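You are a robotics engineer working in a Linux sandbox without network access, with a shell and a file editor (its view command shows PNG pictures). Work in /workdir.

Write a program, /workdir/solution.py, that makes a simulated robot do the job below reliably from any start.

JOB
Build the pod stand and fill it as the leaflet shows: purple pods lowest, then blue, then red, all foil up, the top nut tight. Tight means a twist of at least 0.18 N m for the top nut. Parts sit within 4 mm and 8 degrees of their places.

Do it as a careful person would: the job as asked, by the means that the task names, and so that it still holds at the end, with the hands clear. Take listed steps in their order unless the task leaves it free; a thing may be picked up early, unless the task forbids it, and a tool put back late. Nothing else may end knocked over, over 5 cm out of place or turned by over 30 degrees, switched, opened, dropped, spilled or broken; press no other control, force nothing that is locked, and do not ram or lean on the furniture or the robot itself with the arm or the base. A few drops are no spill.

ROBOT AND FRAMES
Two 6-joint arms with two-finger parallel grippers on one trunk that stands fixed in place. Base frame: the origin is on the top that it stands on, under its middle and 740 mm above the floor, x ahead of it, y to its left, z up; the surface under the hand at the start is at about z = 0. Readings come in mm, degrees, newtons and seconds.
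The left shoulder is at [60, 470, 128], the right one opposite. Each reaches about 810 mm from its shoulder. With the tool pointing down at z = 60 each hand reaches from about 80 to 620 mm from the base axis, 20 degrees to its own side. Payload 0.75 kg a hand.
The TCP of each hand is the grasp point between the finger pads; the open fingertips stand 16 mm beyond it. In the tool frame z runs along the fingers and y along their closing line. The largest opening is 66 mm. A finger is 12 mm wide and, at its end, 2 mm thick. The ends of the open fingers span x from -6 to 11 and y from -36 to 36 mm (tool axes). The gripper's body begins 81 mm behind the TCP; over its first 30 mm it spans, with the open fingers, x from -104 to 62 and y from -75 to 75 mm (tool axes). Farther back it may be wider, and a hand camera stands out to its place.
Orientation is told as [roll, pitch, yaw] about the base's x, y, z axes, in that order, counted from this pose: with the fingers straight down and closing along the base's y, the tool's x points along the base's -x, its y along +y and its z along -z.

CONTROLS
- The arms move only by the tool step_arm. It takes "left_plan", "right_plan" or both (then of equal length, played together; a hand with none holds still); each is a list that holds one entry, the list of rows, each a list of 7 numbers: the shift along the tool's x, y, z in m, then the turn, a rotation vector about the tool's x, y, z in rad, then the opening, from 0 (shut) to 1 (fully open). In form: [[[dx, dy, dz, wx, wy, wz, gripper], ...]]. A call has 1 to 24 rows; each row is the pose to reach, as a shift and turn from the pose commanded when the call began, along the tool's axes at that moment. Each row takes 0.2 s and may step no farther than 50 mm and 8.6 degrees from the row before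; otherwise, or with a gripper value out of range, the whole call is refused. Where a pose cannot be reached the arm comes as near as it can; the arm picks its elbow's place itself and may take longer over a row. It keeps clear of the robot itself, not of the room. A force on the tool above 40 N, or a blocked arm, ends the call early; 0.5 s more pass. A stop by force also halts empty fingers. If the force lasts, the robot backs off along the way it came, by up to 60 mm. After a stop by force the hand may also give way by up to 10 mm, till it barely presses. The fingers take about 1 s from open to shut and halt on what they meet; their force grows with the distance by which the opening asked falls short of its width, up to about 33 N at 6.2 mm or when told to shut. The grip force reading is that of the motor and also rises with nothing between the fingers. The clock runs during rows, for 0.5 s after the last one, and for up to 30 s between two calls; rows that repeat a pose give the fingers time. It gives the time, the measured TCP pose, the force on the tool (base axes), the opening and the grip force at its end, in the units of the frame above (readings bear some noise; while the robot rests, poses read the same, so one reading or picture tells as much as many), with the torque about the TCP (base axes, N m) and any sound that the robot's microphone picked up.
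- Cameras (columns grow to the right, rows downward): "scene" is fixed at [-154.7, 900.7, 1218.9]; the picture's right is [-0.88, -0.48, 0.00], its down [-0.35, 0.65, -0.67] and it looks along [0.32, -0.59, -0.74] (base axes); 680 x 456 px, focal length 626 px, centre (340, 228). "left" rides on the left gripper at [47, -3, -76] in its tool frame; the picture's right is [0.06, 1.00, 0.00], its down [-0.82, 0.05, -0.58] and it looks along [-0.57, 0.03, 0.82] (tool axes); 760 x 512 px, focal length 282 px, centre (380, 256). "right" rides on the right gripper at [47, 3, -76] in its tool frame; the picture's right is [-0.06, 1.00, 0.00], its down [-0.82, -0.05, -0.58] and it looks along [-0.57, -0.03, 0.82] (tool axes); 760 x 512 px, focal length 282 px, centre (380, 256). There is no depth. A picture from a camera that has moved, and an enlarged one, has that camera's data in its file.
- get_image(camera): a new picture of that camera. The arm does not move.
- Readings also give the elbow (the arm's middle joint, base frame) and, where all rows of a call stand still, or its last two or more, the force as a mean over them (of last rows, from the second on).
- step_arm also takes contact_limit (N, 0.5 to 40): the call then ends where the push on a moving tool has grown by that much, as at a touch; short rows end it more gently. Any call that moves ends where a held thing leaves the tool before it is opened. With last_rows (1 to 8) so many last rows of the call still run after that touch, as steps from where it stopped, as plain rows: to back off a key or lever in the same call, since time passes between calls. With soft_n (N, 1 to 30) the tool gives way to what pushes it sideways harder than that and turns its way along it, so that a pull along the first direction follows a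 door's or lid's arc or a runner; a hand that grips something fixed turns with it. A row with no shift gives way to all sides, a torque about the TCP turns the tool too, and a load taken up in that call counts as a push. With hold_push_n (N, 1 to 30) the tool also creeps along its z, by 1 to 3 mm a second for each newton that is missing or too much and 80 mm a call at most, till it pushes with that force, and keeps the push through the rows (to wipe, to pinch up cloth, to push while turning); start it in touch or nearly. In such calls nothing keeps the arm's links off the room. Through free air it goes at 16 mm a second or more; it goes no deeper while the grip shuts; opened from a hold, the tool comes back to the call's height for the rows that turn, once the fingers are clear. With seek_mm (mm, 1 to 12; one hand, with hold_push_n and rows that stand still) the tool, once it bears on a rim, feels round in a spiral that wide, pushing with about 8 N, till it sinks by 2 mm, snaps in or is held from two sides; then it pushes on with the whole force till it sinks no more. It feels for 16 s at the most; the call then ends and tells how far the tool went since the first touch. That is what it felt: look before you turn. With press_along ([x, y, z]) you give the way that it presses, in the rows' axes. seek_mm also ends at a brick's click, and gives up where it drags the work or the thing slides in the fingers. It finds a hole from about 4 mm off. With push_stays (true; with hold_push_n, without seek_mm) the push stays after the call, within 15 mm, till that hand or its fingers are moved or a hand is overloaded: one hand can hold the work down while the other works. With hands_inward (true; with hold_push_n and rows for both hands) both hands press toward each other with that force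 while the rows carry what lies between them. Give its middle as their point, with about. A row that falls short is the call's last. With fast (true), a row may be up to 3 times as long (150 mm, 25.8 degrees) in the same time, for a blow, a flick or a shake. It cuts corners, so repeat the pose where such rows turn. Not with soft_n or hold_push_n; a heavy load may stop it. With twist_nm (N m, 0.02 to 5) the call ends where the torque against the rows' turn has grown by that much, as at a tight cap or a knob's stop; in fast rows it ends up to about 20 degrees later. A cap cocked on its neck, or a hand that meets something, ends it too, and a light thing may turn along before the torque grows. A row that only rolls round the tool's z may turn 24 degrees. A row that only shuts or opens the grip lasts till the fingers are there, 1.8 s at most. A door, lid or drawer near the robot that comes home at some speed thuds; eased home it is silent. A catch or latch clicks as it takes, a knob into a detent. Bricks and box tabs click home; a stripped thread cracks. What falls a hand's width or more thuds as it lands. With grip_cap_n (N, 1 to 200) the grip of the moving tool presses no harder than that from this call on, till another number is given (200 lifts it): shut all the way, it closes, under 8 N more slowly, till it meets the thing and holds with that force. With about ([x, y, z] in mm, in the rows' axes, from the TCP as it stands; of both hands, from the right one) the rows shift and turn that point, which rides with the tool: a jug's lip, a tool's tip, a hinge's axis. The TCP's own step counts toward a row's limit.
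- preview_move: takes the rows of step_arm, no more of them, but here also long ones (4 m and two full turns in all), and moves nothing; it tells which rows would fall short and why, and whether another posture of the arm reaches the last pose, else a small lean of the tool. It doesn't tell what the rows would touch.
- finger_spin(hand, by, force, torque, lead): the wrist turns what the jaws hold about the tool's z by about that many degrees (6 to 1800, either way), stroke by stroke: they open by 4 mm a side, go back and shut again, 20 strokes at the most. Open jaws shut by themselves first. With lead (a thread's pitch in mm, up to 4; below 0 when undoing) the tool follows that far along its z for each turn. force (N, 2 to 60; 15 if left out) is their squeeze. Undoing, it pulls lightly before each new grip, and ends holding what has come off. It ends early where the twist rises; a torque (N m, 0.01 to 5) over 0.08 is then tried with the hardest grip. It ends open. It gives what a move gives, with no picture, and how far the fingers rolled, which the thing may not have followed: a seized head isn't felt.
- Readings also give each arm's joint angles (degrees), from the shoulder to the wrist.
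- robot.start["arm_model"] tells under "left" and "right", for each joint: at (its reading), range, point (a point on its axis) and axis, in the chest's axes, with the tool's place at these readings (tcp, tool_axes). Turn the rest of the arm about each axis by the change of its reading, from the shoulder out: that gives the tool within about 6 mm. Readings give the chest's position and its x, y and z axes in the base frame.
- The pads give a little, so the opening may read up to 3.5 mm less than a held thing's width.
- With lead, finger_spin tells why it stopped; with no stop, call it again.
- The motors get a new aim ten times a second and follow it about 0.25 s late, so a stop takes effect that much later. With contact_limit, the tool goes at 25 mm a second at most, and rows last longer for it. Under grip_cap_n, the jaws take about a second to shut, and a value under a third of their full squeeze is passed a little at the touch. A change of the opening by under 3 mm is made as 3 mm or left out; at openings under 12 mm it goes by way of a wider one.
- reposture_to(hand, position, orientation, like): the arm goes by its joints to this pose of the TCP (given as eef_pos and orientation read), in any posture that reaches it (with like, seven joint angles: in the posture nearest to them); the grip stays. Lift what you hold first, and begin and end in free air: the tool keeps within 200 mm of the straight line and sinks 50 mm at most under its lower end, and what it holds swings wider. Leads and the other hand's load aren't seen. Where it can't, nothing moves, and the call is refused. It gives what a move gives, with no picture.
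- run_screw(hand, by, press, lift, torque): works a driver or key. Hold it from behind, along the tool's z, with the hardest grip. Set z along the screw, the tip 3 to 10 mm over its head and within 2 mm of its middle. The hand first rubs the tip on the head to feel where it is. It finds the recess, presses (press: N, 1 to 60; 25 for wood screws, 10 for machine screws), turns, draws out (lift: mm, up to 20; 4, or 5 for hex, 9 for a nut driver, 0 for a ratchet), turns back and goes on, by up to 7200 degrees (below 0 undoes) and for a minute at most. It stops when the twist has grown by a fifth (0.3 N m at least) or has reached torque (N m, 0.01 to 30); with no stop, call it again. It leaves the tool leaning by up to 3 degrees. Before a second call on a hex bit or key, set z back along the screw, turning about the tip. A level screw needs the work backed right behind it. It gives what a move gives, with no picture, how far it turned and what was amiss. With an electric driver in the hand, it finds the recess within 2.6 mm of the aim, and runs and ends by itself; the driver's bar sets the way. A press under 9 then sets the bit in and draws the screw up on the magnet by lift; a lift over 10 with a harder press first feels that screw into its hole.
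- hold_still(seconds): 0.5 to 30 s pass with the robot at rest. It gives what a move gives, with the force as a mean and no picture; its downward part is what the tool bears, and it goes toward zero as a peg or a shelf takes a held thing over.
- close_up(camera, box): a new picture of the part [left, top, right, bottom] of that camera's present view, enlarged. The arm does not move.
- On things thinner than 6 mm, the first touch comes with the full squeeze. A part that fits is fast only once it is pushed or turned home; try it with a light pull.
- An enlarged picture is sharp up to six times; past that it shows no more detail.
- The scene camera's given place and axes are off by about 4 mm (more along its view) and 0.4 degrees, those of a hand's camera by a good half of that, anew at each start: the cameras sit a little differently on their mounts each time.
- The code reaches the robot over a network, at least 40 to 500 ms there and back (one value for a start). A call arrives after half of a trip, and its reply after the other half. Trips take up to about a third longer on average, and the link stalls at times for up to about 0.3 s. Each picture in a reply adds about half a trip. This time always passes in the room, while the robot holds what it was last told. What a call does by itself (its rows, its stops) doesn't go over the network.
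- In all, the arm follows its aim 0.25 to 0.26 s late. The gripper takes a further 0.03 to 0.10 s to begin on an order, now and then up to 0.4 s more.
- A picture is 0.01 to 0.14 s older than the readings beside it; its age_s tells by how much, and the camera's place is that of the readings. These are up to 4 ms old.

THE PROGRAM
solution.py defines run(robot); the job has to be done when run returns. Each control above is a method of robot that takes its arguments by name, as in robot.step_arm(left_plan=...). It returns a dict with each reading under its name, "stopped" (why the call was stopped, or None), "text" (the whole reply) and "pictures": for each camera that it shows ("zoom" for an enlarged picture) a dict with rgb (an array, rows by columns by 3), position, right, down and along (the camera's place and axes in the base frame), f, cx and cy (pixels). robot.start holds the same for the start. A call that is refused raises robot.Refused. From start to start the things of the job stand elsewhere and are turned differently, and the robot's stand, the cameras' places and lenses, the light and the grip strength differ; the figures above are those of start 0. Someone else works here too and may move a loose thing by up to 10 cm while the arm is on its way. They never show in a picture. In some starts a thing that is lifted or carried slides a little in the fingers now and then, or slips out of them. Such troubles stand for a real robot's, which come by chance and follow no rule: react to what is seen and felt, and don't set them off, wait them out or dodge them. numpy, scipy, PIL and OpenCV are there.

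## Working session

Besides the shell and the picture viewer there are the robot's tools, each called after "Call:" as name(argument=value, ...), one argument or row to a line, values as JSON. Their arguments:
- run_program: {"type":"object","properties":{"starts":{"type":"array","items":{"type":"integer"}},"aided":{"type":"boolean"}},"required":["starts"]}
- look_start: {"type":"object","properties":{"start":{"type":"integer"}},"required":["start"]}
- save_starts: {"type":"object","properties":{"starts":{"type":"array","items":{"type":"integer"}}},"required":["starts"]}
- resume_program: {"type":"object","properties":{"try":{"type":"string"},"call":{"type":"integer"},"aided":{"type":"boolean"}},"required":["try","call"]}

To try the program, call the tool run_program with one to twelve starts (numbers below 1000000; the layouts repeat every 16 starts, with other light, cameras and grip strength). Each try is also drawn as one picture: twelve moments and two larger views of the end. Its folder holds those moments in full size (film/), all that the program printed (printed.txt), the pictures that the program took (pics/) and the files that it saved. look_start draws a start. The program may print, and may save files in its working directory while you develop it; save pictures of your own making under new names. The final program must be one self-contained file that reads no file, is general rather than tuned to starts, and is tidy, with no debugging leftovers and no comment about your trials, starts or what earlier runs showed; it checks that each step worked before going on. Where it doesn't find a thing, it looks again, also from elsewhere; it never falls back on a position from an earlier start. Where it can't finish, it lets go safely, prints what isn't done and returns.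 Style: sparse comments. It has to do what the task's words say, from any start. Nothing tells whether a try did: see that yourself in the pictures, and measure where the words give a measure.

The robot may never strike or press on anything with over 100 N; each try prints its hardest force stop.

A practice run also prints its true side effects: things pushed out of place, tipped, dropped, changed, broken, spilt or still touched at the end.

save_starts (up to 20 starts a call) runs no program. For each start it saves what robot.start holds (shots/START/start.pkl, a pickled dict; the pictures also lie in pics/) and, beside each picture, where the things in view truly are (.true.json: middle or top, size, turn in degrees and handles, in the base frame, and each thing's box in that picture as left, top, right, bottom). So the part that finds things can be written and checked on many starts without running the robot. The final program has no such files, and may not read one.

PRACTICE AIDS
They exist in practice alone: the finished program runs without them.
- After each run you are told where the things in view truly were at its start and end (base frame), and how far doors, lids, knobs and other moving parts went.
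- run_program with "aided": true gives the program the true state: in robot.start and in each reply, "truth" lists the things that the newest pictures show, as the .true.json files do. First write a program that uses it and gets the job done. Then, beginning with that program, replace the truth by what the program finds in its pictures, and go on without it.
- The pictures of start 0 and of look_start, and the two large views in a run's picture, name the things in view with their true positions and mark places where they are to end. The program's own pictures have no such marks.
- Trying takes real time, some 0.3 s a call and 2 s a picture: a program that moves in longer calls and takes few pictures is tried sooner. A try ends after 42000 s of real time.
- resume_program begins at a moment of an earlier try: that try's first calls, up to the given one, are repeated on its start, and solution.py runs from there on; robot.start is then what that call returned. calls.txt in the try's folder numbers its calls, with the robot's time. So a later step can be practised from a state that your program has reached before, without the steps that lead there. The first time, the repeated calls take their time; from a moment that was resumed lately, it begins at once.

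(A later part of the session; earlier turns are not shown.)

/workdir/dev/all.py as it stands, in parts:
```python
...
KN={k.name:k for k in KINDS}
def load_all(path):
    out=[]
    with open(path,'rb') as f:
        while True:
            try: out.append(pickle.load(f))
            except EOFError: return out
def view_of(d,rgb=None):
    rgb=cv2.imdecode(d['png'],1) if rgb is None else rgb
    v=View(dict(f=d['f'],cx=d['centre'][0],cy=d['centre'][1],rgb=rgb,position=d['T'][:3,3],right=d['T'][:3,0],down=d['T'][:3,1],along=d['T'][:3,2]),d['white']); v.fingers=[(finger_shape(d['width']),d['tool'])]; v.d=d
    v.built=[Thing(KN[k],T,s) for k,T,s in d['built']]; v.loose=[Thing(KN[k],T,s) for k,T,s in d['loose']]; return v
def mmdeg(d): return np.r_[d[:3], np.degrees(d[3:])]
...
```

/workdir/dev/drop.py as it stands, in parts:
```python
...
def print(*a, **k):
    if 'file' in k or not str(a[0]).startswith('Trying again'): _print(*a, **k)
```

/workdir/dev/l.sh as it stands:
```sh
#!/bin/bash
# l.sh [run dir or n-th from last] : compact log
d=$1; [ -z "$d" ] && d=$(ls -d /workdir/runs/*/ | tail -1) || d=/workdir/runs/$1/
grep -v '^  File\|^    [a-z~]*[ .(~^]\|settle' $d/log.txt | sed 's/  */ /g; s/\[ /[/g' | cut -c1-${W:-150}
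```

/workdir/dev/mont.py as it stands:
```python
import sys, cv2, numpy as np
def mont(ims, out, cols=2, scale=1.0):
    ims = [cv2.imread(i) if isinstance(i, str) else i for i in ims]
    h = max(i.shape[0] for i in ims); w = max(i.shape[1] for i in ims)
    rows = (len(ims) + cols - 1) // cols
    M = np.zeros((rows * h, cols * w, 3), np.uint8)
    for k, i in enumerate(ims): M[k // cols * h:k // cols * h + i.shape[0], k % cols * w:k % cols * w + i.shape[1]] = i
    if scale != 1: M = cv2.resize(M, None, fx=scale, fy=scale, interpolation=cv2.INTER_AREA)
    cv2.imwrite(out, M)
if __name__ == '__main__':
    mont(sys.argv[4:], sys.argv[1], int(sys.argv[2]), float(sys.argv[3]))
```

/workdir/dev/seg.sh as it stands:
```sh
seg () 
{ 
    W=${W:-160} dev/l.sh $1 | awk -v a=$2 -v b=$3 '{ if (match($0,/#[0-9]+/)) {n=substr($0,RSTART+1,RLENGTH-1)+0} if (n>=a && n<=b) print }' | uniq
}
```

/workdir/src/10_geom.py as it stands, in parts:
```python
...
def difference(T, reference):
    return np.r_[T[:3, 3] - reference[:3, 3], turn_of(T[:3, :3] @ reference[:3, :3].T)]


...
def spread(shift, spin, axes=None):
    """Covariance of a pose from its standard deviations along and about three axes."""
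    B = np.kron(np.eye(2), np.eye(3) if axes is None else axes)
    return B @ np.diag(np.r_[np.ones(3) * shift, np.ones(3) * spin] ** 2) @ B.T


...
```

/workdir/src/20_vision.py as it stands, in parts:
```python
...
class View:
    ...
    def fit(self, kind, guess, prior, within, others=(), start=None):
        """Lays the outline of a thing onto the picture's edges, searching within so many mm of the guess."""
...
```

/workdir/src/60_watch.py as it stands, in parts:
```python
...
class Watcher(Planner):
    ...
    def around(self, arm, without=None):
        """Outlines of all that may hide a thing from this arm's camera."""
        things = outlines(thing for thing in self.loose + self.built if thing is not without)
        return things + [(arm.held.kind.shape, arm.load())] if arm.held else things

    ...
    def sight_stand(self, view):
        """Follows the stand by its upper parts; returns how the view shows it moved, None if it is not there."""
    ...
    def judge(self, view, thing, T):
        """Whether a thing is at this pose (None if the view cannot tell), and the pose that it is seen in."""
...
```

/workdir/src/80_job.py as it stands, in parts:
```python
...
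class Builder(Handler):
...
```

Call:
run_program(
  starts=[17,19,22,23,25,26,27,28],
)

```text
start 17: the program ran to its end; ended at 1359 s after 706 calls; force stops 0; side effects: none; picture: runs/038_start17/film.png
truly, at the start (base frame, mm): pod tier middle [206.0, 219.0, 7.0], turned -19.0 degrees; ristretto coffee pod middle [180.0, 81.0, 14.0], turned -99.0 degrees; ristretto coffee pod middle [96.0, -313.0, 14.0], turned 41.0 degrees; ristretto coffee pod middle [483.0, -165.0, 14.0], turned -79.0 degrees; ristretto coffee pod middle [463.0, -314.0, 14.0], turned -4.0 degrees; post middle [519.0, 42.0, 37.0], turned 119.0 degrees; pod tier middle [238.0, 450.0, 7.0], turned 95.0 degrees; lungo coffee pod middle [186.0, -228.0, 14.0], turned 175.0 degrees; lungo coffee pod middle [269.0, -282.0, 14.0], turned 5.0 degrees; lungo coffee pod middle [400.0, -124.0, 14.0], turned -156.0 degrees; lungo coffee pod middle [336.0, -262.0, 14.0], turned 74.0 degrees; post middle [335.0, 174.0, 37.0], turned 120.0 degrees; pod tier middle [555.0, 200.0, 7.0], turned 179.0 degrees; decaf coffee pod middle [405.0, -372.0, 14.0], turned -92.0 degrees; decaf coffee pod middle [487.0, -415.0, 14.0], turned 93.0 degrees; decaf coffee pod middle [211.0, -134.0, 14.0], turned -42.0 degrees
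truly, at the end (base frame, mm): pod tier middle [345.0, 20.0, 81.0], turned -2.0 degrees; ristretto coffee pod middle [394.0, 19.0, 34.0], turned -39.0 degrees; ristretto coffee pod middle [297.0, 19.0, 34.0], turned 145.0 degrees; pod tier middle [345.0, 20.0, 139.0], turned -180.0 degrees; lungo coffee pod middle [298.0, 21.0, 92.0], turned 57.0 degrees; pod tier middle [345.0, 20.0, 23.0], turned 180.0 degrees; threaded post middle [345.0, 20.0, 183.0], turned -92.0 degrees; stand roof middle [345.0, 19.0, 198.0], turned -167.0 degrees; top nut middle [345.0, 20.0, 220.0], turned -106.0 degrees; pod stand leaflet middle [664.0, -270.0, 133.0], turned -90.0 degrees; lungo pod carton middle [695.0, 350.0, 50.0], turned -92.0 degrees; ristretto pod carton middle [695.0, 460.0, 50.0], turned -87.0 degrees; stand base middle [345.0, 20.0, 23.0], turned -90.0 degrees
Trying again: a pose is out of reach.
The stand is built and filled, and its nut is tight.

start 19: the program ran to its end; ended at 1282 s after 639 calls; force stops 0; side effects: none; picture: runs/038_start19/film.png
truly, at the start (base frame, mm): pod tier middle [130.0, 160.0, 7.0], turned 72.0 degrees; ristretto coffee pod middle [283.0, -308.0, 14.0], turned 101.0 degrees; ristretto coffee pod middle [160.0, -7.0, 14.0], turned 14.0 degrees; ristretto coffee pod middle [474.0, 67.0, 14.0], turned -130.0 degrees; ristretto coffee pod middle [201.0, -455.0, 14.0], turned -134.0 degrees; post middle [415.0, -259.0, 37.0], turned 103.0 degrees; pod tier middle [296.0, 369.0, 7.0], turned -119.0 degrees; lungo coffee pod middle [282.0, -421.0, 14.0], turned 70.0 degrees; lungo coffee pod middle [291.0, -184.0, 14.0], turned -158.0 degrees; lungo coffee pod middle [459.0, -83.0, 14.0], turned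 0.0 degrees; lungo coffee pod middle [427.0, -382.0, 14.0], turned 67.0 degrees; post middle [520.0, -181.0, 37.0], turned -111.0 degrees; pod tier middle [496.0, 236.0, 7.0], turned -95.0 degrees; decaf coffee pod middle [109.0, -113.0, 14.0], turned -73.0 degrees; decaf coffee pod middle [111.0, -233.0, 14.0], turned -71.0 degrees; decaf coffee pod middle [176.0, -127.0, 14.0], turned -7.0 degrees
truly, at the end (base frame, mm): pod tier middle [345.0, 20.0, 81.0], turned 178.0 degrees; ristretto coffee pod middle [297.0, 21.0, 34.0], turned -2.0 degrees; ristretto coffee pod middle [346.0, 67.0, 34.0], turned -145.0 degrees; ristretto coffee pod middle [393.0, 19.0, 34.0], turned 102.0 degrees; post middle [345.0, 20.0, 125.0], turned 90.0 degrees; pod tier middle [345.0, 20.0, 139.0], turned -90.0 degrees; lungo coffee pod middle [297.0, 21.0, 92.0], turned 70.0 degrees; lungo coffee pod middle [347.0, 67.0, 92.0], turned 154.0 degrees; post middle [345.0, 20.0, 67.0], turned -90.0 degrees; pod tier middle [345.0, 20.0, 23.0], turned -91.0 degrees; decaf coffee pod middle [298.0, 19.0, 150.0], turned -60.0 degrees; decaf coffee pod middle [345.0, 67.0, 150.0], turned -148.0 degrees; threaded post middle [345.0, 19.0, 183.0], turned 179.0 degrees; stand roof middle [345.0, 19.0, 198.0], turned 11.0 degrees; top nut middle [345.0, 19.0, 220.0], turned 16.0 degrees; pod stand leaflet middle [662.0, -231.0, 133.0], turned -89.0 degrees
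The stand is built and filled, and its nut is tight.

start 22: the program ran to its end; ended at 1325 s after 669 calls; force stops 0; side effects: none; picture: runs/038_start22/film.png
truly, at the start (base frame, mm): pod tier middle [362.0, 221.0, 7.0], turned -11.0 degrees; ristretto coffee pod middle [340.0, -343.0, 14.0], turned -1.0 degrees; ristretto coffee pod middle [220.0, -86.0, 14.0], turned 32.0 degrees; ristretto coffee pod middle [472.0, -281.0, 14.0], turned -149.0 degrees; ristretto coffee pod middle [352.0, -158.0, 14.0], turned -125.0 degrees; post middle [510.0, 24.0, 37.0], turned 100.0 degrees; pod tier middle [294.0, 412.0, 7.0], turned 87.0 degrees; lungo coffee pod middle [276.0, -177.0, 14.0], turned -139.0 degrees; lungo coffee pod middle [345.0, -487.0, 14.0], turned -170.0 degrees; lungo coffee pod middle [280.0, -334.0, 14.0], turned -175.0 degrees; lungo coffee pod middle [477.0, -378.0, 14.0], turned -159.0 degrees; post middle [525.0, -151.0, 37.0], turned 21.0 degrees; pod tier middle [562.0, 190.0, 7.0], turned 87.0 degrees; decaf coffee pod middle [456.0, -34.0, 14.0], turned -2.0 degrees; decaf coffee pod middle [94.0, -265.0, 14.0], turned 154.0 degrees; decaf coffee pod middle [400.0, -356.0, 14.0], turned 104.0 degrees
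truly, at the end (base frame, mm): pod tier middle [345.0, 20.0, 81.0], turned 1.0 degrees; ristretto coffee pod middle [297.0, 19.0, 34.0], turned 74.0 degrees; ristretto coffee pod middle [393.0, 21.0, 34.0], turned -15.0 degrees; ristretto coffee pod middle [345.0, 67.0, 34.0], turned -140.0 degrees; post middle [345.0, 20.0, 67.0], turned 91.0 degrees; pod tier middle [345.0, 20.0, 139.0], turned 5.0 degrees; lungo coffee pod middle [298.0, 20.0, 92.0], turned -165.0 degrees; lungo coffee pod middle [393.0, 21.0, 92.0], turned 171.0 degrees; lungo coffee pod middle [345.0, 68.0, 92.0], turned -143.0 degrees; post middle [345.0, 20.0, 125.0], turned 2.0 degrees; pod tier middle [345.0, 20.0, 23.0], turned 91.0 degrees; decaf coffee pod middle [342.0, 68.0, 150.0], turned 52.0 degrees; decaf coffee pod middle [297.0, 16.0, 150.0], turned 107.0 degrees; threaded post middle [345.0, 20.0, 183.0], turned 90.0 degrees; stand roof middle [345.0, 20.0, 198.0], turned -45.0 degrees; top nut middle [345.0, 20.0, 220.0], turned -61.0 degrees
Trying again: the purple pod is no longer there.
The stand is built and filled, and its nut is tight.

start 23: the program ran to its end; ended at 1453 s after 684 calls; force stops 0; side effects: none; picture: runs/038_start23/film.png
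truly, at the start (base frame, mm): pod tier middle [182.0, 219.0, 7.0], turned 6.0 degrees; ristretto coffee pod middle [477.0, -289.0, 14.0], turned -6.0 degrees; ristretto coffee pod middle [228.0, -79.0, 14.0], turned 137.0 degrees; ristretto coffee pod middle [366.0, -356.0, 14.0], turned -80.0 degrees; ristretto coffee pod middle [71.0, -267.0, 14.0], turned 151.0 degrees; post middle [126.0, 34.0, 37.0], turned -93.0 degrees; pod tier middle [377.0, 459.0, 7.0], turned 16.0 degrees; lungo coffee pod middle [241.0, -394.0, 14.0], turned 96.0 degrees; lungo coffee pod middle [240.0, -476.0, 14.0], turned 132.0 degrees; lungo coffee pod middle [470.0, -19.0, 14.0], turned 79.0 degrees; lungo coffee pod middle [388.0, -143.0, 14.0], turned -120.0 degrees; post middle [571.0, 181.0, 37.0], turned 32.0 degrees; pod tier middle [425.0, 264.0, 7.0], turned -72.0 degrees; decaf coffee pod middle [513.0, -476.0, 14.0], turned -174.0 degrees; decaf coffee pod middle [358.0, -482.0, 14.0], turned -173.0 degrees; decaf coffee pod middle [279.0, -269.0, 14.0], turned 22.0 degrees
truly, at the end (base frame, mm): pod tier middle [345.0, 20.0, 81.0], turned 88.0 degrees; ristretto coffee pod middle [394.0, 20.0, 34.0], turned 110.0 degrees; ristretto coffee pod middle [345.0, 68.0, 34.0], turned -81.0 degrees; ristretto coffee pod middle [296.0, 21.0, 34.0], turned 31.0 degrees; post middle [345.0, 20.0, 125.0], turned -89.0 degrees; pod tier middle [345.0, 20.0, 139.0], turned -89.0 degrees; lungo coffee pod middle [297.0, 22.0, 92.0], turned 130.0 degrees; lungo coffee pod middle [347.0, 68.0, 97.0], turned 69.0 degrees; post middle [345.0, 20.0, 67.0], turned -1.0 degrees; pod tier middle [345.0, 20.0, 23.0], turned -91.0 degrees; decaf coffee pod middle [344.0, 68.0, 150.0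], turned -7.0 degrees; decaf coffee pod middle [298.0, 19.0, 150.0], turned 62.0 degrees; threaded post middle [345.0, 20.0, 183.0], turned 178.0 degrees; stand roof middle [345.0, 20.0, 198.0], turned -74.0 degrees; top nut middle [345.0, 20.0, 220.0], turned 82.0 degrees; pod stand leaflet middle [667.0, -258.0, 133.0], turned -89.0 degrees
The stand is built and filled, and its nut is tight.

start 25: the program ran to its end; ended at 1296 s after 677 calls; force stops 0; side effects: none; picture: runs/038_start25/film.png
truly, at the start (base frame, mm): pod tier middle [284.0, 164.0, 7.0], turned -24.0 degrees; ristretto coffee pod middle [405.0, -138.0, 14.0], turned 87.0 degrees; ristretto coffee pod middle [492.0, -236.0, 14.0], turned 165.0 degrees; ristretto coffee pod middle [299.0, -521.0, 14.0], turned -134.0 degrees; ristretto coffee pod middle [303.0, -432.0, 14.0], turned 105.0 degrees; post middle [478.0, -80.0, 37.0], turned -112.0 degrees; pod tier middle [260.0, 392.0, 7.0], turned -55.0 degrees; lungo coffee pod middle [221.0, -471.0, 14.0], turned 157.0 degrees; lungo coffee pod middle [346.0, -204.0, 14.0], turned -49.0 degrees; lungo coffee pod middle [425.0, -241.0, 14.0], turned -10.0 degrees; lungo coffee pod middle [110.0, -136.0, 14.0], turned -160.0 degrees; post middle [563.0, -59.0, 37.0], turned 56.0 degrees; pod tier middle [539.0, 163.0, 7.0], turned -3.0 degrees; decaf coffee pod middle [152.0, -75.0, 14.0], turned 86.0 degrees; decaf coffee pod middle [414.0, -338.0, 14.0], turned -52.0 degrees; decaf coffee pod middle [460.0, -435.0, 14.0], turned 150.0 degrees
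truly, at the end (base frame, mm): pod tier middle [345.0, -30.0, 81.0], turned -2.0 degrees; ristretto coffee pod middle [298.0, -30.0, 34.0], turned 100.0 degrees; ristretto coffee pod middle [345.0, 19.0, 34.0], turned -164.0 degrees; ristretto coffee pod middle [394.0, -29.0, 34.0], turned -28.0 degrees; post middle [345.0, -30.0, 67.0], turned -90.0 degrees; pod tier middle [345.0, -30.0, 139.0], turned 179.0 degrees; lungo coffee pod middle [393.0, -32.0, 92.0], turned -39.0 degrees; lungo coffee pod middle [298.0, -28.0, 91.0], turned 10.0 degrees; lungo coffee pod middle [347.0, 18.0, 92.0], turned 48.0 degrees; lungo coffee pod middle [343.0, -77.0, 92.0], turned 123.0 degrees; post middle [345.0, -30.0, 125.0], turned 90.0 degrees; pod tier middle [345.0, -30.0, 23.0], turned 0.0 degrees; decaf coffee pod middle [343.0, -78.0, 150.0], turned 24.0 degrees; decaf coffee pod middle [297.0, -28.0, 149.0], turned 164.0 degrees; decaf coffee pod middle [346.0, 17.0, 149.0], turned -144.0 degrees; threaded post middle [345.0, -30.0, 183.0], turned 178.0 degrees
Trying again: the top post does not enter its seat.
The stand is built and filled, and its nut is tight.

start 26: the program ran to its end; ended at 1369 s after 707 calls; force stops 0; side effects: none; picture: runs/038_start26/film.png
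truly, at the start (base frame, mm): pod tier middle [154.0, 128.0, 7.0], turned -85.0 degrees; ristretto coffee pod middle [138.0, -304.0, 14.0], turned 67.0 degrees; ristretto coffee pod middle [285.0, -120.0, 14.0], turned 22.0 degrees; ristretto coffee pod middle [238.0, -297.0, 14.0], turned 25.0 degrees; ristretto coffee pod middle [359.0, -263.0, 14.0], turned -20.0 degrees; post middle [599.0, 97.0, 37.0], turned 72.0 degrees; pod tier middle [238.0, 390.0, 7.0], turned 120.0 degrees; lungo coffee pod middle [486.0, -123.0, 14.0], turned -8.0 degrees; lungo coffee pod middle [350.0, -156.0, 14.0], turned 88.0 degrees; lungo coffee pod middle [217.0, -84.0, 14.0], turned -33.0 degrees; lungo coffee pod middle [286.0, -491.0, 14.0], turned 173.0 degrees; post middle [489.0, 49.0, 37.0], turned 102.0 degrees; pod tier middle [472.0, 244.0, 7.0], turned -36.0 degrees; decaf coffee pod middle [584.0, 21.0, 14.0], turned -113.0 degrees; decaf coffee pod middle [195.0, -190.0, 14.0], turned -12.0 degrees; decaf coffee pod middle [454.0, -282.0, 14.0], turned -44.0 degrees
truly, at the end (base frame, mm): pod tier middle [345.0, 20.0, 81.0], turned -91.0 degrees; ristretto coffee pod middle [345.0, 68.0, 34.0], turned -8.0 degrees; ristretto coffee pod middle [298.0, 21.0, 34.0], turned -36.0 degrees; post middle [345.0, 20.0, 125.0], turned -2.0 degrees; pod tier middle [345.0, 20.0, 139.0], turned 89.0 degrees; lungo coffee pod middle [347.0, 68.0, 92.0], turned 6.0 degrees; lungo coffee pod middle [298.0, 21.0, 92.0], turned 72.0 degrees; post middle [345.0, 20.0, 67.0], turned 90.0 degrees; pod tier middle [345.0, 20.0, 23.0], turned -90.0 degrees; decaf coffee pod middle [347.0, 68.0, 150.0], turned -130.0 degrees; decaf coffee pod middle [298.0, 21.0, 150.0], turned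 42.0 degrees; threaded post middle [345.0, 20.0, 183.0], turned -94.0 degrees; stand roof middle [345.0, 20.0, 198.0], turned -58.0 degrees; top nut middle [345.0, 20.0, 220.0], turned -135.0 degrees; pod stand leaflet middle [648.0, -348.0, 133.0], turned -88.0 degrees; stand base middle [345.0, 20.0, 23.0], turned -90.0 degrees
The stand is built and filled, and its nut is tight.

start 27: the program ran to its end; ended at 1219 s after 644 calls; force stops 0; side effects: none; picture: runs/038_start27/film.png
truly, at the start (base frame, mm): pod tier middle [265.0, 204.0, 7.0], turned 52.0 degrees; ristretto coffee pod middle [379.0, -335.0, 14.0], turned 14.0 degrees; ristretto coffee pod middle [408.0, -93.0, 14.0], turned 74.0 degrees; ristretto coffee pod middle [183.0, -263.0, 14.0], turned -143.0 degrees; ristretto coffee pod middle [526.0, -121.0, 14.0], turned 115.0 degrees; post middle [258.0, -91.0, 37.0], turned 71.0 degrees; pod tier middle [272.0, 462.0, 7.0], turned 122.0 degrees; lungo coffee pod middle [311.0, -215.0, 14.0], turned 105.0 degrees; lungo coffee pod middle [94.0, -96.0, 14.0], turned -22.0 degrees; lungo coffee pod middle [507.0, -196.0, 14.0], turned -76.0 degrees; post middle [451.0, -250.0, 37.0], turned 101.0 degrees; pod tier middle [520.0, 205.0, 7.0], turned -88.0 degrees; decaf coffee pod middle [340.0, -102.0, 14.0], turned -56.0 degrees; decaf coffee pod middle [513.0, -308.0, 14.0], turned 93.0 degrees; decaf coffee pod middle [319.0, -474.0, 14.0], turned 39.0 degrees; decaf coffee pod middle [240.0, -434.0, 14.0], turned -168.0 degrees
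truly, at the end (base frame, mm): pod tier middle [345.0, 20.0, 81.0], turned -2.0 degrees; ristretto coffee pod middle [392.0, 20.0, 34.0], turned -1.0 degrees; ristretto coffee pod middle [298.0, 20.0, 34.0], turned 172.0 degrees; ristretto coffee pod middle [345.0, 68.0, 34.0], turned 131.0 degrees; pod tier middle [345.0, 20.0, 139.0], turned 91.0 degrees; lungo coffee pod middle [346.0, 68.0, 92.0], turned 75.0 degrees; lungo coffee pod middle [297.0, 21.0, 92.0], turned -100.0 degrees; pod tier middle [345.0, 20.0, 23.0], turned -89.0 degrees; decaf coffee pod middle [297.0, 19.0, 150.0], turned 139.0 degrees; decaf coffee pod middle [345.0, 67.0, 150.0], turned 131.0 degrees; threaded post middle [345.0, 20.0, 183.0], turned -92.0 degrees; stand roof middle [345.0, 19.0, 198.0], turned -87.0 degrees; top nut middle [345.0, 20.0, 220.0], turned 93.0 degrees; pod stand leaflet middle [664.0, -270.0, 133.0], turned -90.0 degrees; lungo pod carton middle [695.0, 350.0, 50.0], turned -92.0 degrees; stand base middle [345.0, 20.0, 23.0], turned -90.0 degrees
The stand is built and filled, and its nut is tight.

start 28: the program ran to its end; ended at 1415 s after 683 calls; force stops 0; side effects: none; picture: runs/038_start28/film.png
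truly, at the start (base frame, mm): pod tier middle [234.0, 207.0, 7.0], turned -9.0 degrees; ristretto coffee pod middle [490.0, -13.0, 14.0], turned -31.0 degrees; ristretto coffee pod middle [385.0, -447.0, 14.0], turned -97.0 degrees; ristretto coffee pod middle [509.0, -130.0, 14.0], turned 30.0 degrees; ristretto coffee pod middle [355.0, -252.0, 14.0], turned -174.0 degrees; post middle [489.0, -203.0, 37.0], turned 22.0 degrees; pod tier middle [244.0, 436.0, 7.0], turned -149.0 degrees; lungo coffee pod middle [150.0, -321.0, 14.0], turned -11.0 degrees; lungo coffee pod middle [399.0, -320.0, 14.0], turned 41.0 degrees; lungo coffee pod middle [344.0, -171.0, 14.0], turned -47.0 degrees; lungo coffee pod middle [516.0, -406.0, 14.0], turned 117.0 degrees; post middle [418.0, 180.0, 37.0], turned 8.0 degrees; pod tier middle [543.0, 211.0, 7.0], turned -66.0 degrees; decaf coffee pod middle [525.0, 56.0, 14.0], turned 131.0 degrees; decaf coffee pod middle [267.0, -357.0, 14.0], turned -159.0 degrees; decaf coffee pod middle [162.0, -246.0, 14.0], turned -15.0 degrees
truly, at the end (base frame, mm): pod tier middle [345.0, 20.0, 23.0], turned -1.0 degrees; ristretto coffee pod middle [346.0, 68.0, 34.0], turned -16.0 degrees; ristretto coffee pod middle [393.0, 19.0, 34.0], turned 8.0 degrees; ristretto coffee pod middle [297.0, 20.0, 34.0], turned 60.0 degrees; pod tier middle [345.0, 20.0, 139.0], turned 179.0 degrees; lungo coffee pod middle [297.0, 22.0, 92.0], turned -2.0 degrees; lungo coffee pod middle [347.0, 68.0, 92.0], turned 176.0 degrees; pod tier middle [345.0, 20.0, 81.0], turned -92.0 degrees; decaf coffee pod middle [297.0, 20.0, 150.0], turned 114.0 degrees; threaded post middle [345.0, 19.0, 183.0], turned -3.0 degrees; stand roof middle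 [345.0, 20.0, 198.0], turned 12.0 degrees; top nut middle [345.0, 19.0, 220.0], turned -128.0 degrees; pod stand leaflet middle [663.0, -295.0, 133.0], turned -90.0 degrees; stand base middle [345.0, 20.0, 23.0], turned -90.0 degrees; lungo pod carton middle [695.0, 350.0, 50.0], turned -92.0 degrees; ristretto pod carton middle [695.0, 460.0, 50.0], turned -87.0 degrees
Trying again: stopped in row 4 (left hand): the held thing left the tool; the commanded pose is now the measured one.
The stand is built and filled, and its nut is tight.
```

```bash
cd /workdir; grep -n "^== " runs/038_start23/log.txt | sed -n 14,30p | cut -c1-70; . dev/seg.sh; grep "blue pod\|sight_stand\|^== " runs/038_start23/log.txt | grep -v "sight blue" | awk '/built 8 /{p=1} /built 14 /{p=0} p' | sed 's/  */ /g; s/\[ /[/g' | cut -c1-120
```

```text
136:== #195 t 389.5 cpu 86 built 7 loose 14 
144:== #203 t 405.7 cpu 88 built 7 loose 13 tier held
154:== #219 t 435.8 cpu 90 built 8 loose 13 
162:== #227 t 461.5 cpu 97 built 8 loose 12 blue pod held
173:== #241 t 482.2 cpu 99 built 9 loose 12 
181:== #253 t 505.3 cpu 103 built 9 loose 11 blue pod held
195:== #268 t 528.1 cpu 106 built 10 loose 11 
203:== #276 t 547.5 cpu 109 built 10 loose 10 blue pod held
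216:== #292 t 573.0 cpu 111 built 11 loose 10 
224:== #300 t 591.9 cpu 113 built 11 loose 9 blue pod held
240:== #317 t 620.9 cpu 115 built 12 loose 9 
248:== #328 t 645.6 cpu 118 built 12 loose 8 post held
263:== #340 t 668.8 cpu 120 built 13 loose 8 
271:== #350 t 691.4 cpu 121 built 13 loose 7 tier held
281:== #361 t 715.0 cpu 123 built 14 loose 7 
289:== #371 t 739.8 cpu 128 built 14 loose 6 red pod held
300:== #385 t 762.4 cpu 130 built 15 loose 6 
== #219 t 435.8 cpu 90 built 8 loose 13 
 >#219 take blue pod [474.2 -14.2 0. ] lean 0 right tilt 26 heading 59 cost 0.3
== #227 t 461.5 cpu 97 built 8 loose 12 blue pod held
 fit#231 sight_held blue pod good 0.88 seen 1.00 size 477 d [0.4 0.4 0.5 0.9 -0.4 -0. ]
 fit#231 sight_stand stand good 0.75 seen 0.47 size 1152 d [-0.2 -2. 2. -0.2 -0. 0.6]
 fit#236 sight_held blue pod good 0.95 seen 0.74 size 353 d [-0.1 -0.1 0.1 0.2 0.1 -0. ]
 fit#241 sight_stand stand good 0.82 seen 0.88 size 1506 d [0.2 -0.5 1.9 0.2 0. 0.1]
 fit#241 judge blue pod good 1.00 seen 0.71 size 235 d [0.4 1. -0.5 0.4 0.1 0. ]
== #241 t 482.2 cpu 99 built 9 loose 12 
 >#241 take blue pod [388.7 -141.1 0. ] lean 0 right tilt 19 heading 44 cost 0.4
== #253 t 505.3 cpu 103 built 9 loose 11 blue pod held
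 fit#256 sight_held blue pod good 0.86 seen 1.00 size 460 d [0.5 0.1 0.8 0. -0.5 0. ]
 fit#256 sight_held blue pod good 0.90 seen 1.00 size 458 d [0.5 -0. 0.9 -0.9 -0. 0. ]
 fit#256 sight_stand stand good 0.81 seen 0.67 size 1905 d [-0.3 -0.4 0.9 0.2 -0.1 0.1]
 fit#263 sight_held blue pod good 0.86 seen 0.72 size 339 d [-0.3 -0.3 0.3 0.6 0.6 -0. ]
 fit#263 sight_held blue pod good 0.89 seen 0.72 size 339 d [-0.3 -0.3 0.3 0.6 0.6 -0. ]
 fit#268 sight_stand stand good 0.76 seen 0.65 size 1572 d [0.2 0.2 1.2 -0.1 0. 0.1]
 fit#268 judge blue pod good 0.97 seen 0.71 size 229 d [0.4 -0.6 -0.9 -0.4 -0.1 -0. ]
 fit#268 judge blue pod good 1.00 seen 0.24 size 82 d [0. 0.1 0.1 -0.5 0. -0. ]
== #268 t 528.1 cpu 106 built 10 loose 11 
 >#268 take blue pod [241.1 -395.8 0. ] lean 0 right tilt 11 heading 21 cost 1.9
== #276 t 547.5 cpu 109 built 10 loose 10 blue pod held
 fit#279 sight_held blue pod good 0.89 seen 0.89 size 410 d [0.2 -0. 2.1 -0.4 0.2 0. ]
 fit#279 sight_stand stand good 0.73 seen 0.64 size 1715 d [0. 0.2 1. -0.3 -0. -0.3]
 fit#287 sight_held blue pod good 0.94 seen 0.62 size 299 d [-0.1 -0.1 0.3 1.1 -0.5 0. ]
 fit#292 sight_stand stand good 0.79 seen 0.81 size 1730 d [0.5 -0.2 1.3 -0.3 0.3 0. ]
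 fit#292 judge blue pod good 1.00 seen 0.72 size 226 d [0.8 -1.1 -0.2 -1. -1.1 0. ]
 fit#292 judge blue pod good 1.00 seen 0.72 size 276 d [-0.5 0.1 0.5 0.1 0.6 -0. ]
 fit#292 judge blue pod good 0.90 seen 0.31 size 88 d [0. -0.7 -1.2 -0.9 0.8 -0. ]
== #292 t 573.0 cpu 111 built 11 loose 10 
 >#292 take blue pod [241.8 -477.3 0. ] lean 0 right tilt 19 heading 121 cost 3.3
== #300 t 591.9 cpu 113 built 11 loose 9 blue pod held
 fit#304 sight_held blue pod good 0.93 seen 0.97 size 448 d [1.5 1.5 1. 2.6 -2. 0. ]
 fit#304 sight_stand stand good 0.68 seen 0.52 size 1684 d [-0.6 -0.5 0.4 0.6 0.1 -0.5]
 fit#312 sight_held blue pod good 0.86 seen 0.71 size 341 d [-0.2 -0.4 0.4 0.2 -0. -0. ]
 fit#312 sight_held blue pod good 0.89 seen 0.71 size 341 d [-0.2 -0.4 0.4 0.2 -0.1 -0. ]
 fit#317 sight_stand stand good 0.70 seen 0.56 size 1438 d [0.3 -0.4 -0.7 -0.3 -0.3 0.1]
 fit#317 judge blue pod good 1.00 seen 0.73 size 224 d [-0.1 0.2 0.8 -0.2 0.1 0. ]
 fit#317 judge blue pod good 0.00 seen 0.00 size 0 d [0. 0. 0. 0. 0. 0.]
 fit#317 judge blue pod good 0.00 seen 0.00 size 0 d [0. 0. 0. 0. 0. 0.]
 fit#317 judge blue pod good 0.99 seen 0.72 size 268 d [-0.8 -0.1 0.7 0.1 0.6 0. ]
 fit#317 judge blue pod good 1.00 seen 0.31 size 100 d [0.3 -0.2 0.1 0.2 0.7 0. ]
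== #317 t 620.9 cpu 115 built 12 loose 9 
== #328 t 645.6 cpu 118 built 12 loose 8 post held
 fit#331 sight_stand stand good 0.67 seen 0.73 size 2045 d [0.3 3.1 -0.5 -0.3 -0.1 0.1]
 fit#340 sight_stand stand good 0.77 seen 0.65 size 1475 d [0.3 -0.6 -0.9 -0.1 0.1 -0. ]
 fit#340 judge blue pod good 0.86 seen 0.38 size 93 d [0.4 0.1 -0.1 1. 0.1 0. ]
 fit#340 judge blue pod good 0.86 seen 0.38 size 93 d [0.5 1.1 0.8 1.3 -0.1 0. ]
 fit#340 judge blue pod good 0.95 seen 0.73 size 246 d [-0.6 0.4 0.8 0. 0.2 0. ]
 fit#340 judge blue pod good 0.94 seen 0.72 size 217 d [0.5 0.2 0.2 0.6 -0.3 -0. ]
 fit#340 judge blue pod good 1.00 seen 0.61 size 195 d [0.1 0.7 0.4 1.4 -0. 0. ]
== #340 t 668.8 cpu 120 built 13 loose 8 
== #350 t 691.4 cpu 121 built 13 loose 7 tier held
 fit#353 sight_stand stand good 0.74 seen 0.46 size 1113 d [0.3 0.5 0.3 -0. 0.2 -0.1]
 fit#361 sight_stand stand good 0.68 seen 0.42 size 943 d [-1. 0.5 1.5 -0. -0.2 -1.7]
```

```bash
cd /workdir && cat > dev/trace.py <<'E'
# trace.py run kind x y : judge one built pod in all later views
exec(open('/workdir/dev/all.py').read())
run,kind,x,y=sys.argv[1],KN[sys.argv[2]],float(sys.argv[3]),float(sys.argv[4])
class A: held=None
for d in load_all(f'/workdir/runs/{run}/views.pkl'):
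    v=view_of(d); P=[t for t in v.built if t.kind is kind and np.hypot(t.T[0,3]-x,t.T[1,3]-y)<20]
    if not P: continue
    b=Builder.__new__(Builder); b.built,b.loose=v.built,v.loose; v.arm=A
    if d['held']: v.fingers=v.fingers+[(KN[d['held']].shape,d['tool']@d['grasp'])]
    f=v.fit(kind,P[0].T,spread(1,.01),3,b.around(A,P[0]))
    if f.seen<.3 or f.size<40: continue
    b.sight_stand(v); r,T=b.judge(v,P[0],P[0].T); print(d['n'],d['side'],d['caller'][:2],r,round(f.seen,2),round(f.size),mmdeg(difference(T,P[0].T)))
E
python dev/trace.py 038_start23 "blue pod" 347 68 | head -40; cat dev/crop.py
```

```text
331 left ['line_up', 'insert'] None 0.4 165 [ 0.12  0.41  1.02 -0.49  0.54  0.  ]
340 left ['insert', 'advance'] True 0.61 196 [ 0.11  0.74  0.39  1.44 -0.03  0.  ]
353 left ['line_up', 'insert'] None 0.33 126 [-0.51 -0.11  0.73 -0.29  0.35  0.  ]
398 left ['line_up', 'insert'] None 0.42 160 [-1.71 -0.72 -3.7  -1.56 -1.41  0.01]
405 left ['lower', 'insert'] False 0.49 219 [  4.66   6.89   6.5   30.77 -16.49  -0.02]
410 left ['insert', 'advance'] None 0.4 125 [-1.6  -0.85 -3.46 -3.11 -1.06  0.01]
431 right ['lower', 'insert'] None 0.34 140 [ 0.36  0.41 -6.67 -0.31 -2.41 -0.  ]
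485 right ['insert', 'advance'] None 0.33 85 [-0.46 -2.1  -2.95  4.95 -0.77  0.  ]
# crop.py run x y z n n n ... : enlarged crops about a point, overlay and raw
exec(open('/workdir/dev/all.py').read())
import os
run=sys.argv[1]; P=np.array(sys.argv[2:5],float); V=load_all(f'/workdir/runs/{run}/views.pkl'); out=[]
H=int(os.environ.get('HALF',80))
for a in sys.argv[5:]:
    d=min(V,key=lambda d:abs(d['n']-int(a))); v=view_of(d); uv=v.project(P)[0]; f=f'/workdir/runs/{run}/ov_{d["n"]:04d}.jpg'
    raw=np.ascontiguousarray(v.rgb[...,::-1]); col=[]
    for im in (cv2.imread(f) if os.path.exists(f) else raw,raw):
        c=cv2.resize(cv2.getRectSubPix(im,(2*H,2*H),tuple(map(float,uv))),(320,320),interpolation=cv2.INTER_CUBIC); c=bright(c,max(np.percentile(raw,95),120)).copy(); cv2.putText(c,str(d['n']),(5,20),0,.7,(0,0,255),2); col.append(c)
    out.append(np.vstack(col))
if os.path.exists('/tmp/a.png'): os.remove('/tmp/a.png')
cv2.imwrite('/tmp/a.png',np.hstack(out))
```

```bash
cd /workdir && HALF=70 python dev/crop.py 038_start23 347 68 92 353 361 398 405 410 && . dev/seg.sh; seg 038_start23 350 362; seg 038_start23 385 410
```

```text
 #350 take True w 33.7 q [-15.3 -3.3 127.5 25.3 52.3 -90.8]
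== #350 t 691.4 cpu 121 built 13 loose 7 tier held
 fit#353 sight_held tier good 0.84 seen 0.69 size 2805 d [-1.4 1.3 0.3 -0.6 -0.4 -0. ]
 fit#353 sight_stand stand good 0.74 seen 0.46 size 1113 d [0.3 0.5 0.3 -0. 0.2 -0.1]
 #355 rub r 1.5 [-1. -0.1 -6.2 -0.1 0.2 -0.1] w 33.3 gf 27.8 F [4.9 -9. 1.1] M [-4. -4. 9.]
 #356 touch [0.4 -1.2 4.1 -0.3 -0.2 0.1] w 33.3 gf 28.2 F [1.3 -2.8 8.6] M [23. 23. -6.]
 #357 set_fingers w 41.1 gf 0.0 F [0.4 -2.6 5. ] M [6. 6. 10.]
 #360 set_fingers w 65.9 gf 0.1 F [-1.1 2.8 -3.8] M [-4. -3. 4.]
 fit#361 sight_stand stand good 0.68 seen 0.42 size 943 d [-1. 0.5 1.5 -0. -0.2 -1.7]
 fit#361 judge tier good 0.80 seen 0.89 size 2086 d [0. -0.4 -0.2 -0.2 0.5 0.1]
== #361 t 715.0 cpu 123 built 14 loose 7 
 >#361 take red pod [516.1 -477.5 0. ] lean 0 right tilt 19 heading 0 cost 0.5
 fit#385 sight_stand stand good 0.80 seen 0.87 size 1443 d [-0. -0.3 1.7 -0.2 0. -0.1]
 fit#385 judge red pod good 1.00 seen 0.71 size 228 d [-0.9 -1.3 -0.1 -0.4 0.2 0. ]
== #385 t 762.4 cpu 130 built 15 loose 6 
 >#385 take red pod [230.7 75.4 0. ] lean 0 left tilt 19 heading -105 cost 0.7
 fit#388 sight red pod good 0.97 seen 1.00 size 302 d [-0. -0.2 -0.2 -0.5 0.1 0. ]
 fit#390 sight red pod good 0.88 seen 1.00 size 428 d [-0.1 0.3 0. -0.5 0.1 0. ]
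 #394 set_fingers w 36.6 gf 7.1 F [2.1 -2.1 0.4] M [-3. -10. -7.]
 #395 take True w 36.6 q [-62. 11.2 104.8 -14.4 50.1 51.3]
== #395 t 787.7 cpu 134 built 15 loose 5 red pod held
 fit#398 sight_held red pod good 0.89 seen 0.94 size 445 d [-0.4 0.8 0.5 -0.8 -0.4 0. ]
 fit#398 sight_stand stand good 0.79 seen 0.66 size 1821 d [0.1 3.1 1.3 -0.2 -0.1 -0.3]
 #403 touch [-0.1 -0.5 -0.2 -0.1 -0.2 0.1] w 36.3 gf 7.1 F [0.8 -1. 3. ] M [5. 8. -8.]
 #404 touch [-0.4 -0.7 0.1 -0.2 0.1 -0. ] w 36.3 gf 6.9 F [-0.1 -1.5 3.4] M [6. 2. 4.]
 fit#405 sight_held red pod good 0.92 seen 0.67 size 326 d [-0.3 0.5 0.6 0.2 -0.2 0. ]
 #406 set_fingers w 47.4 gf 0.1 F [0. -0.3 1.4] M [-8. 0. 1.]
 #409 set_fingers w 65.9 gf 0.1 F [-0.5 1.2 -2.7] M [-3. 1. -5.]
 fit#410 sight_stand stand good 0.80 seen 0.86 size 1749 d [0.1 -0.2 1.2 -0.1 0.1 0.1]
 fit#410 judge red pod good 0.98 seen 0.71 size 231 d [0.1 -0.3 -0.4 0.6 -0.9 -0. ]
 fit#410 judge red pod good 0.99 seen 0.71 size 163 d [-0.1 -0.9 -0.8 0.6 0.4 -0. ]
== #410 t 812.9 cpu 136 built 16 loose 5 
 >#410 take red pod [280.3 -267.2 0. ] lean 0 right tilt 26 heading 89 cost 1.2
```

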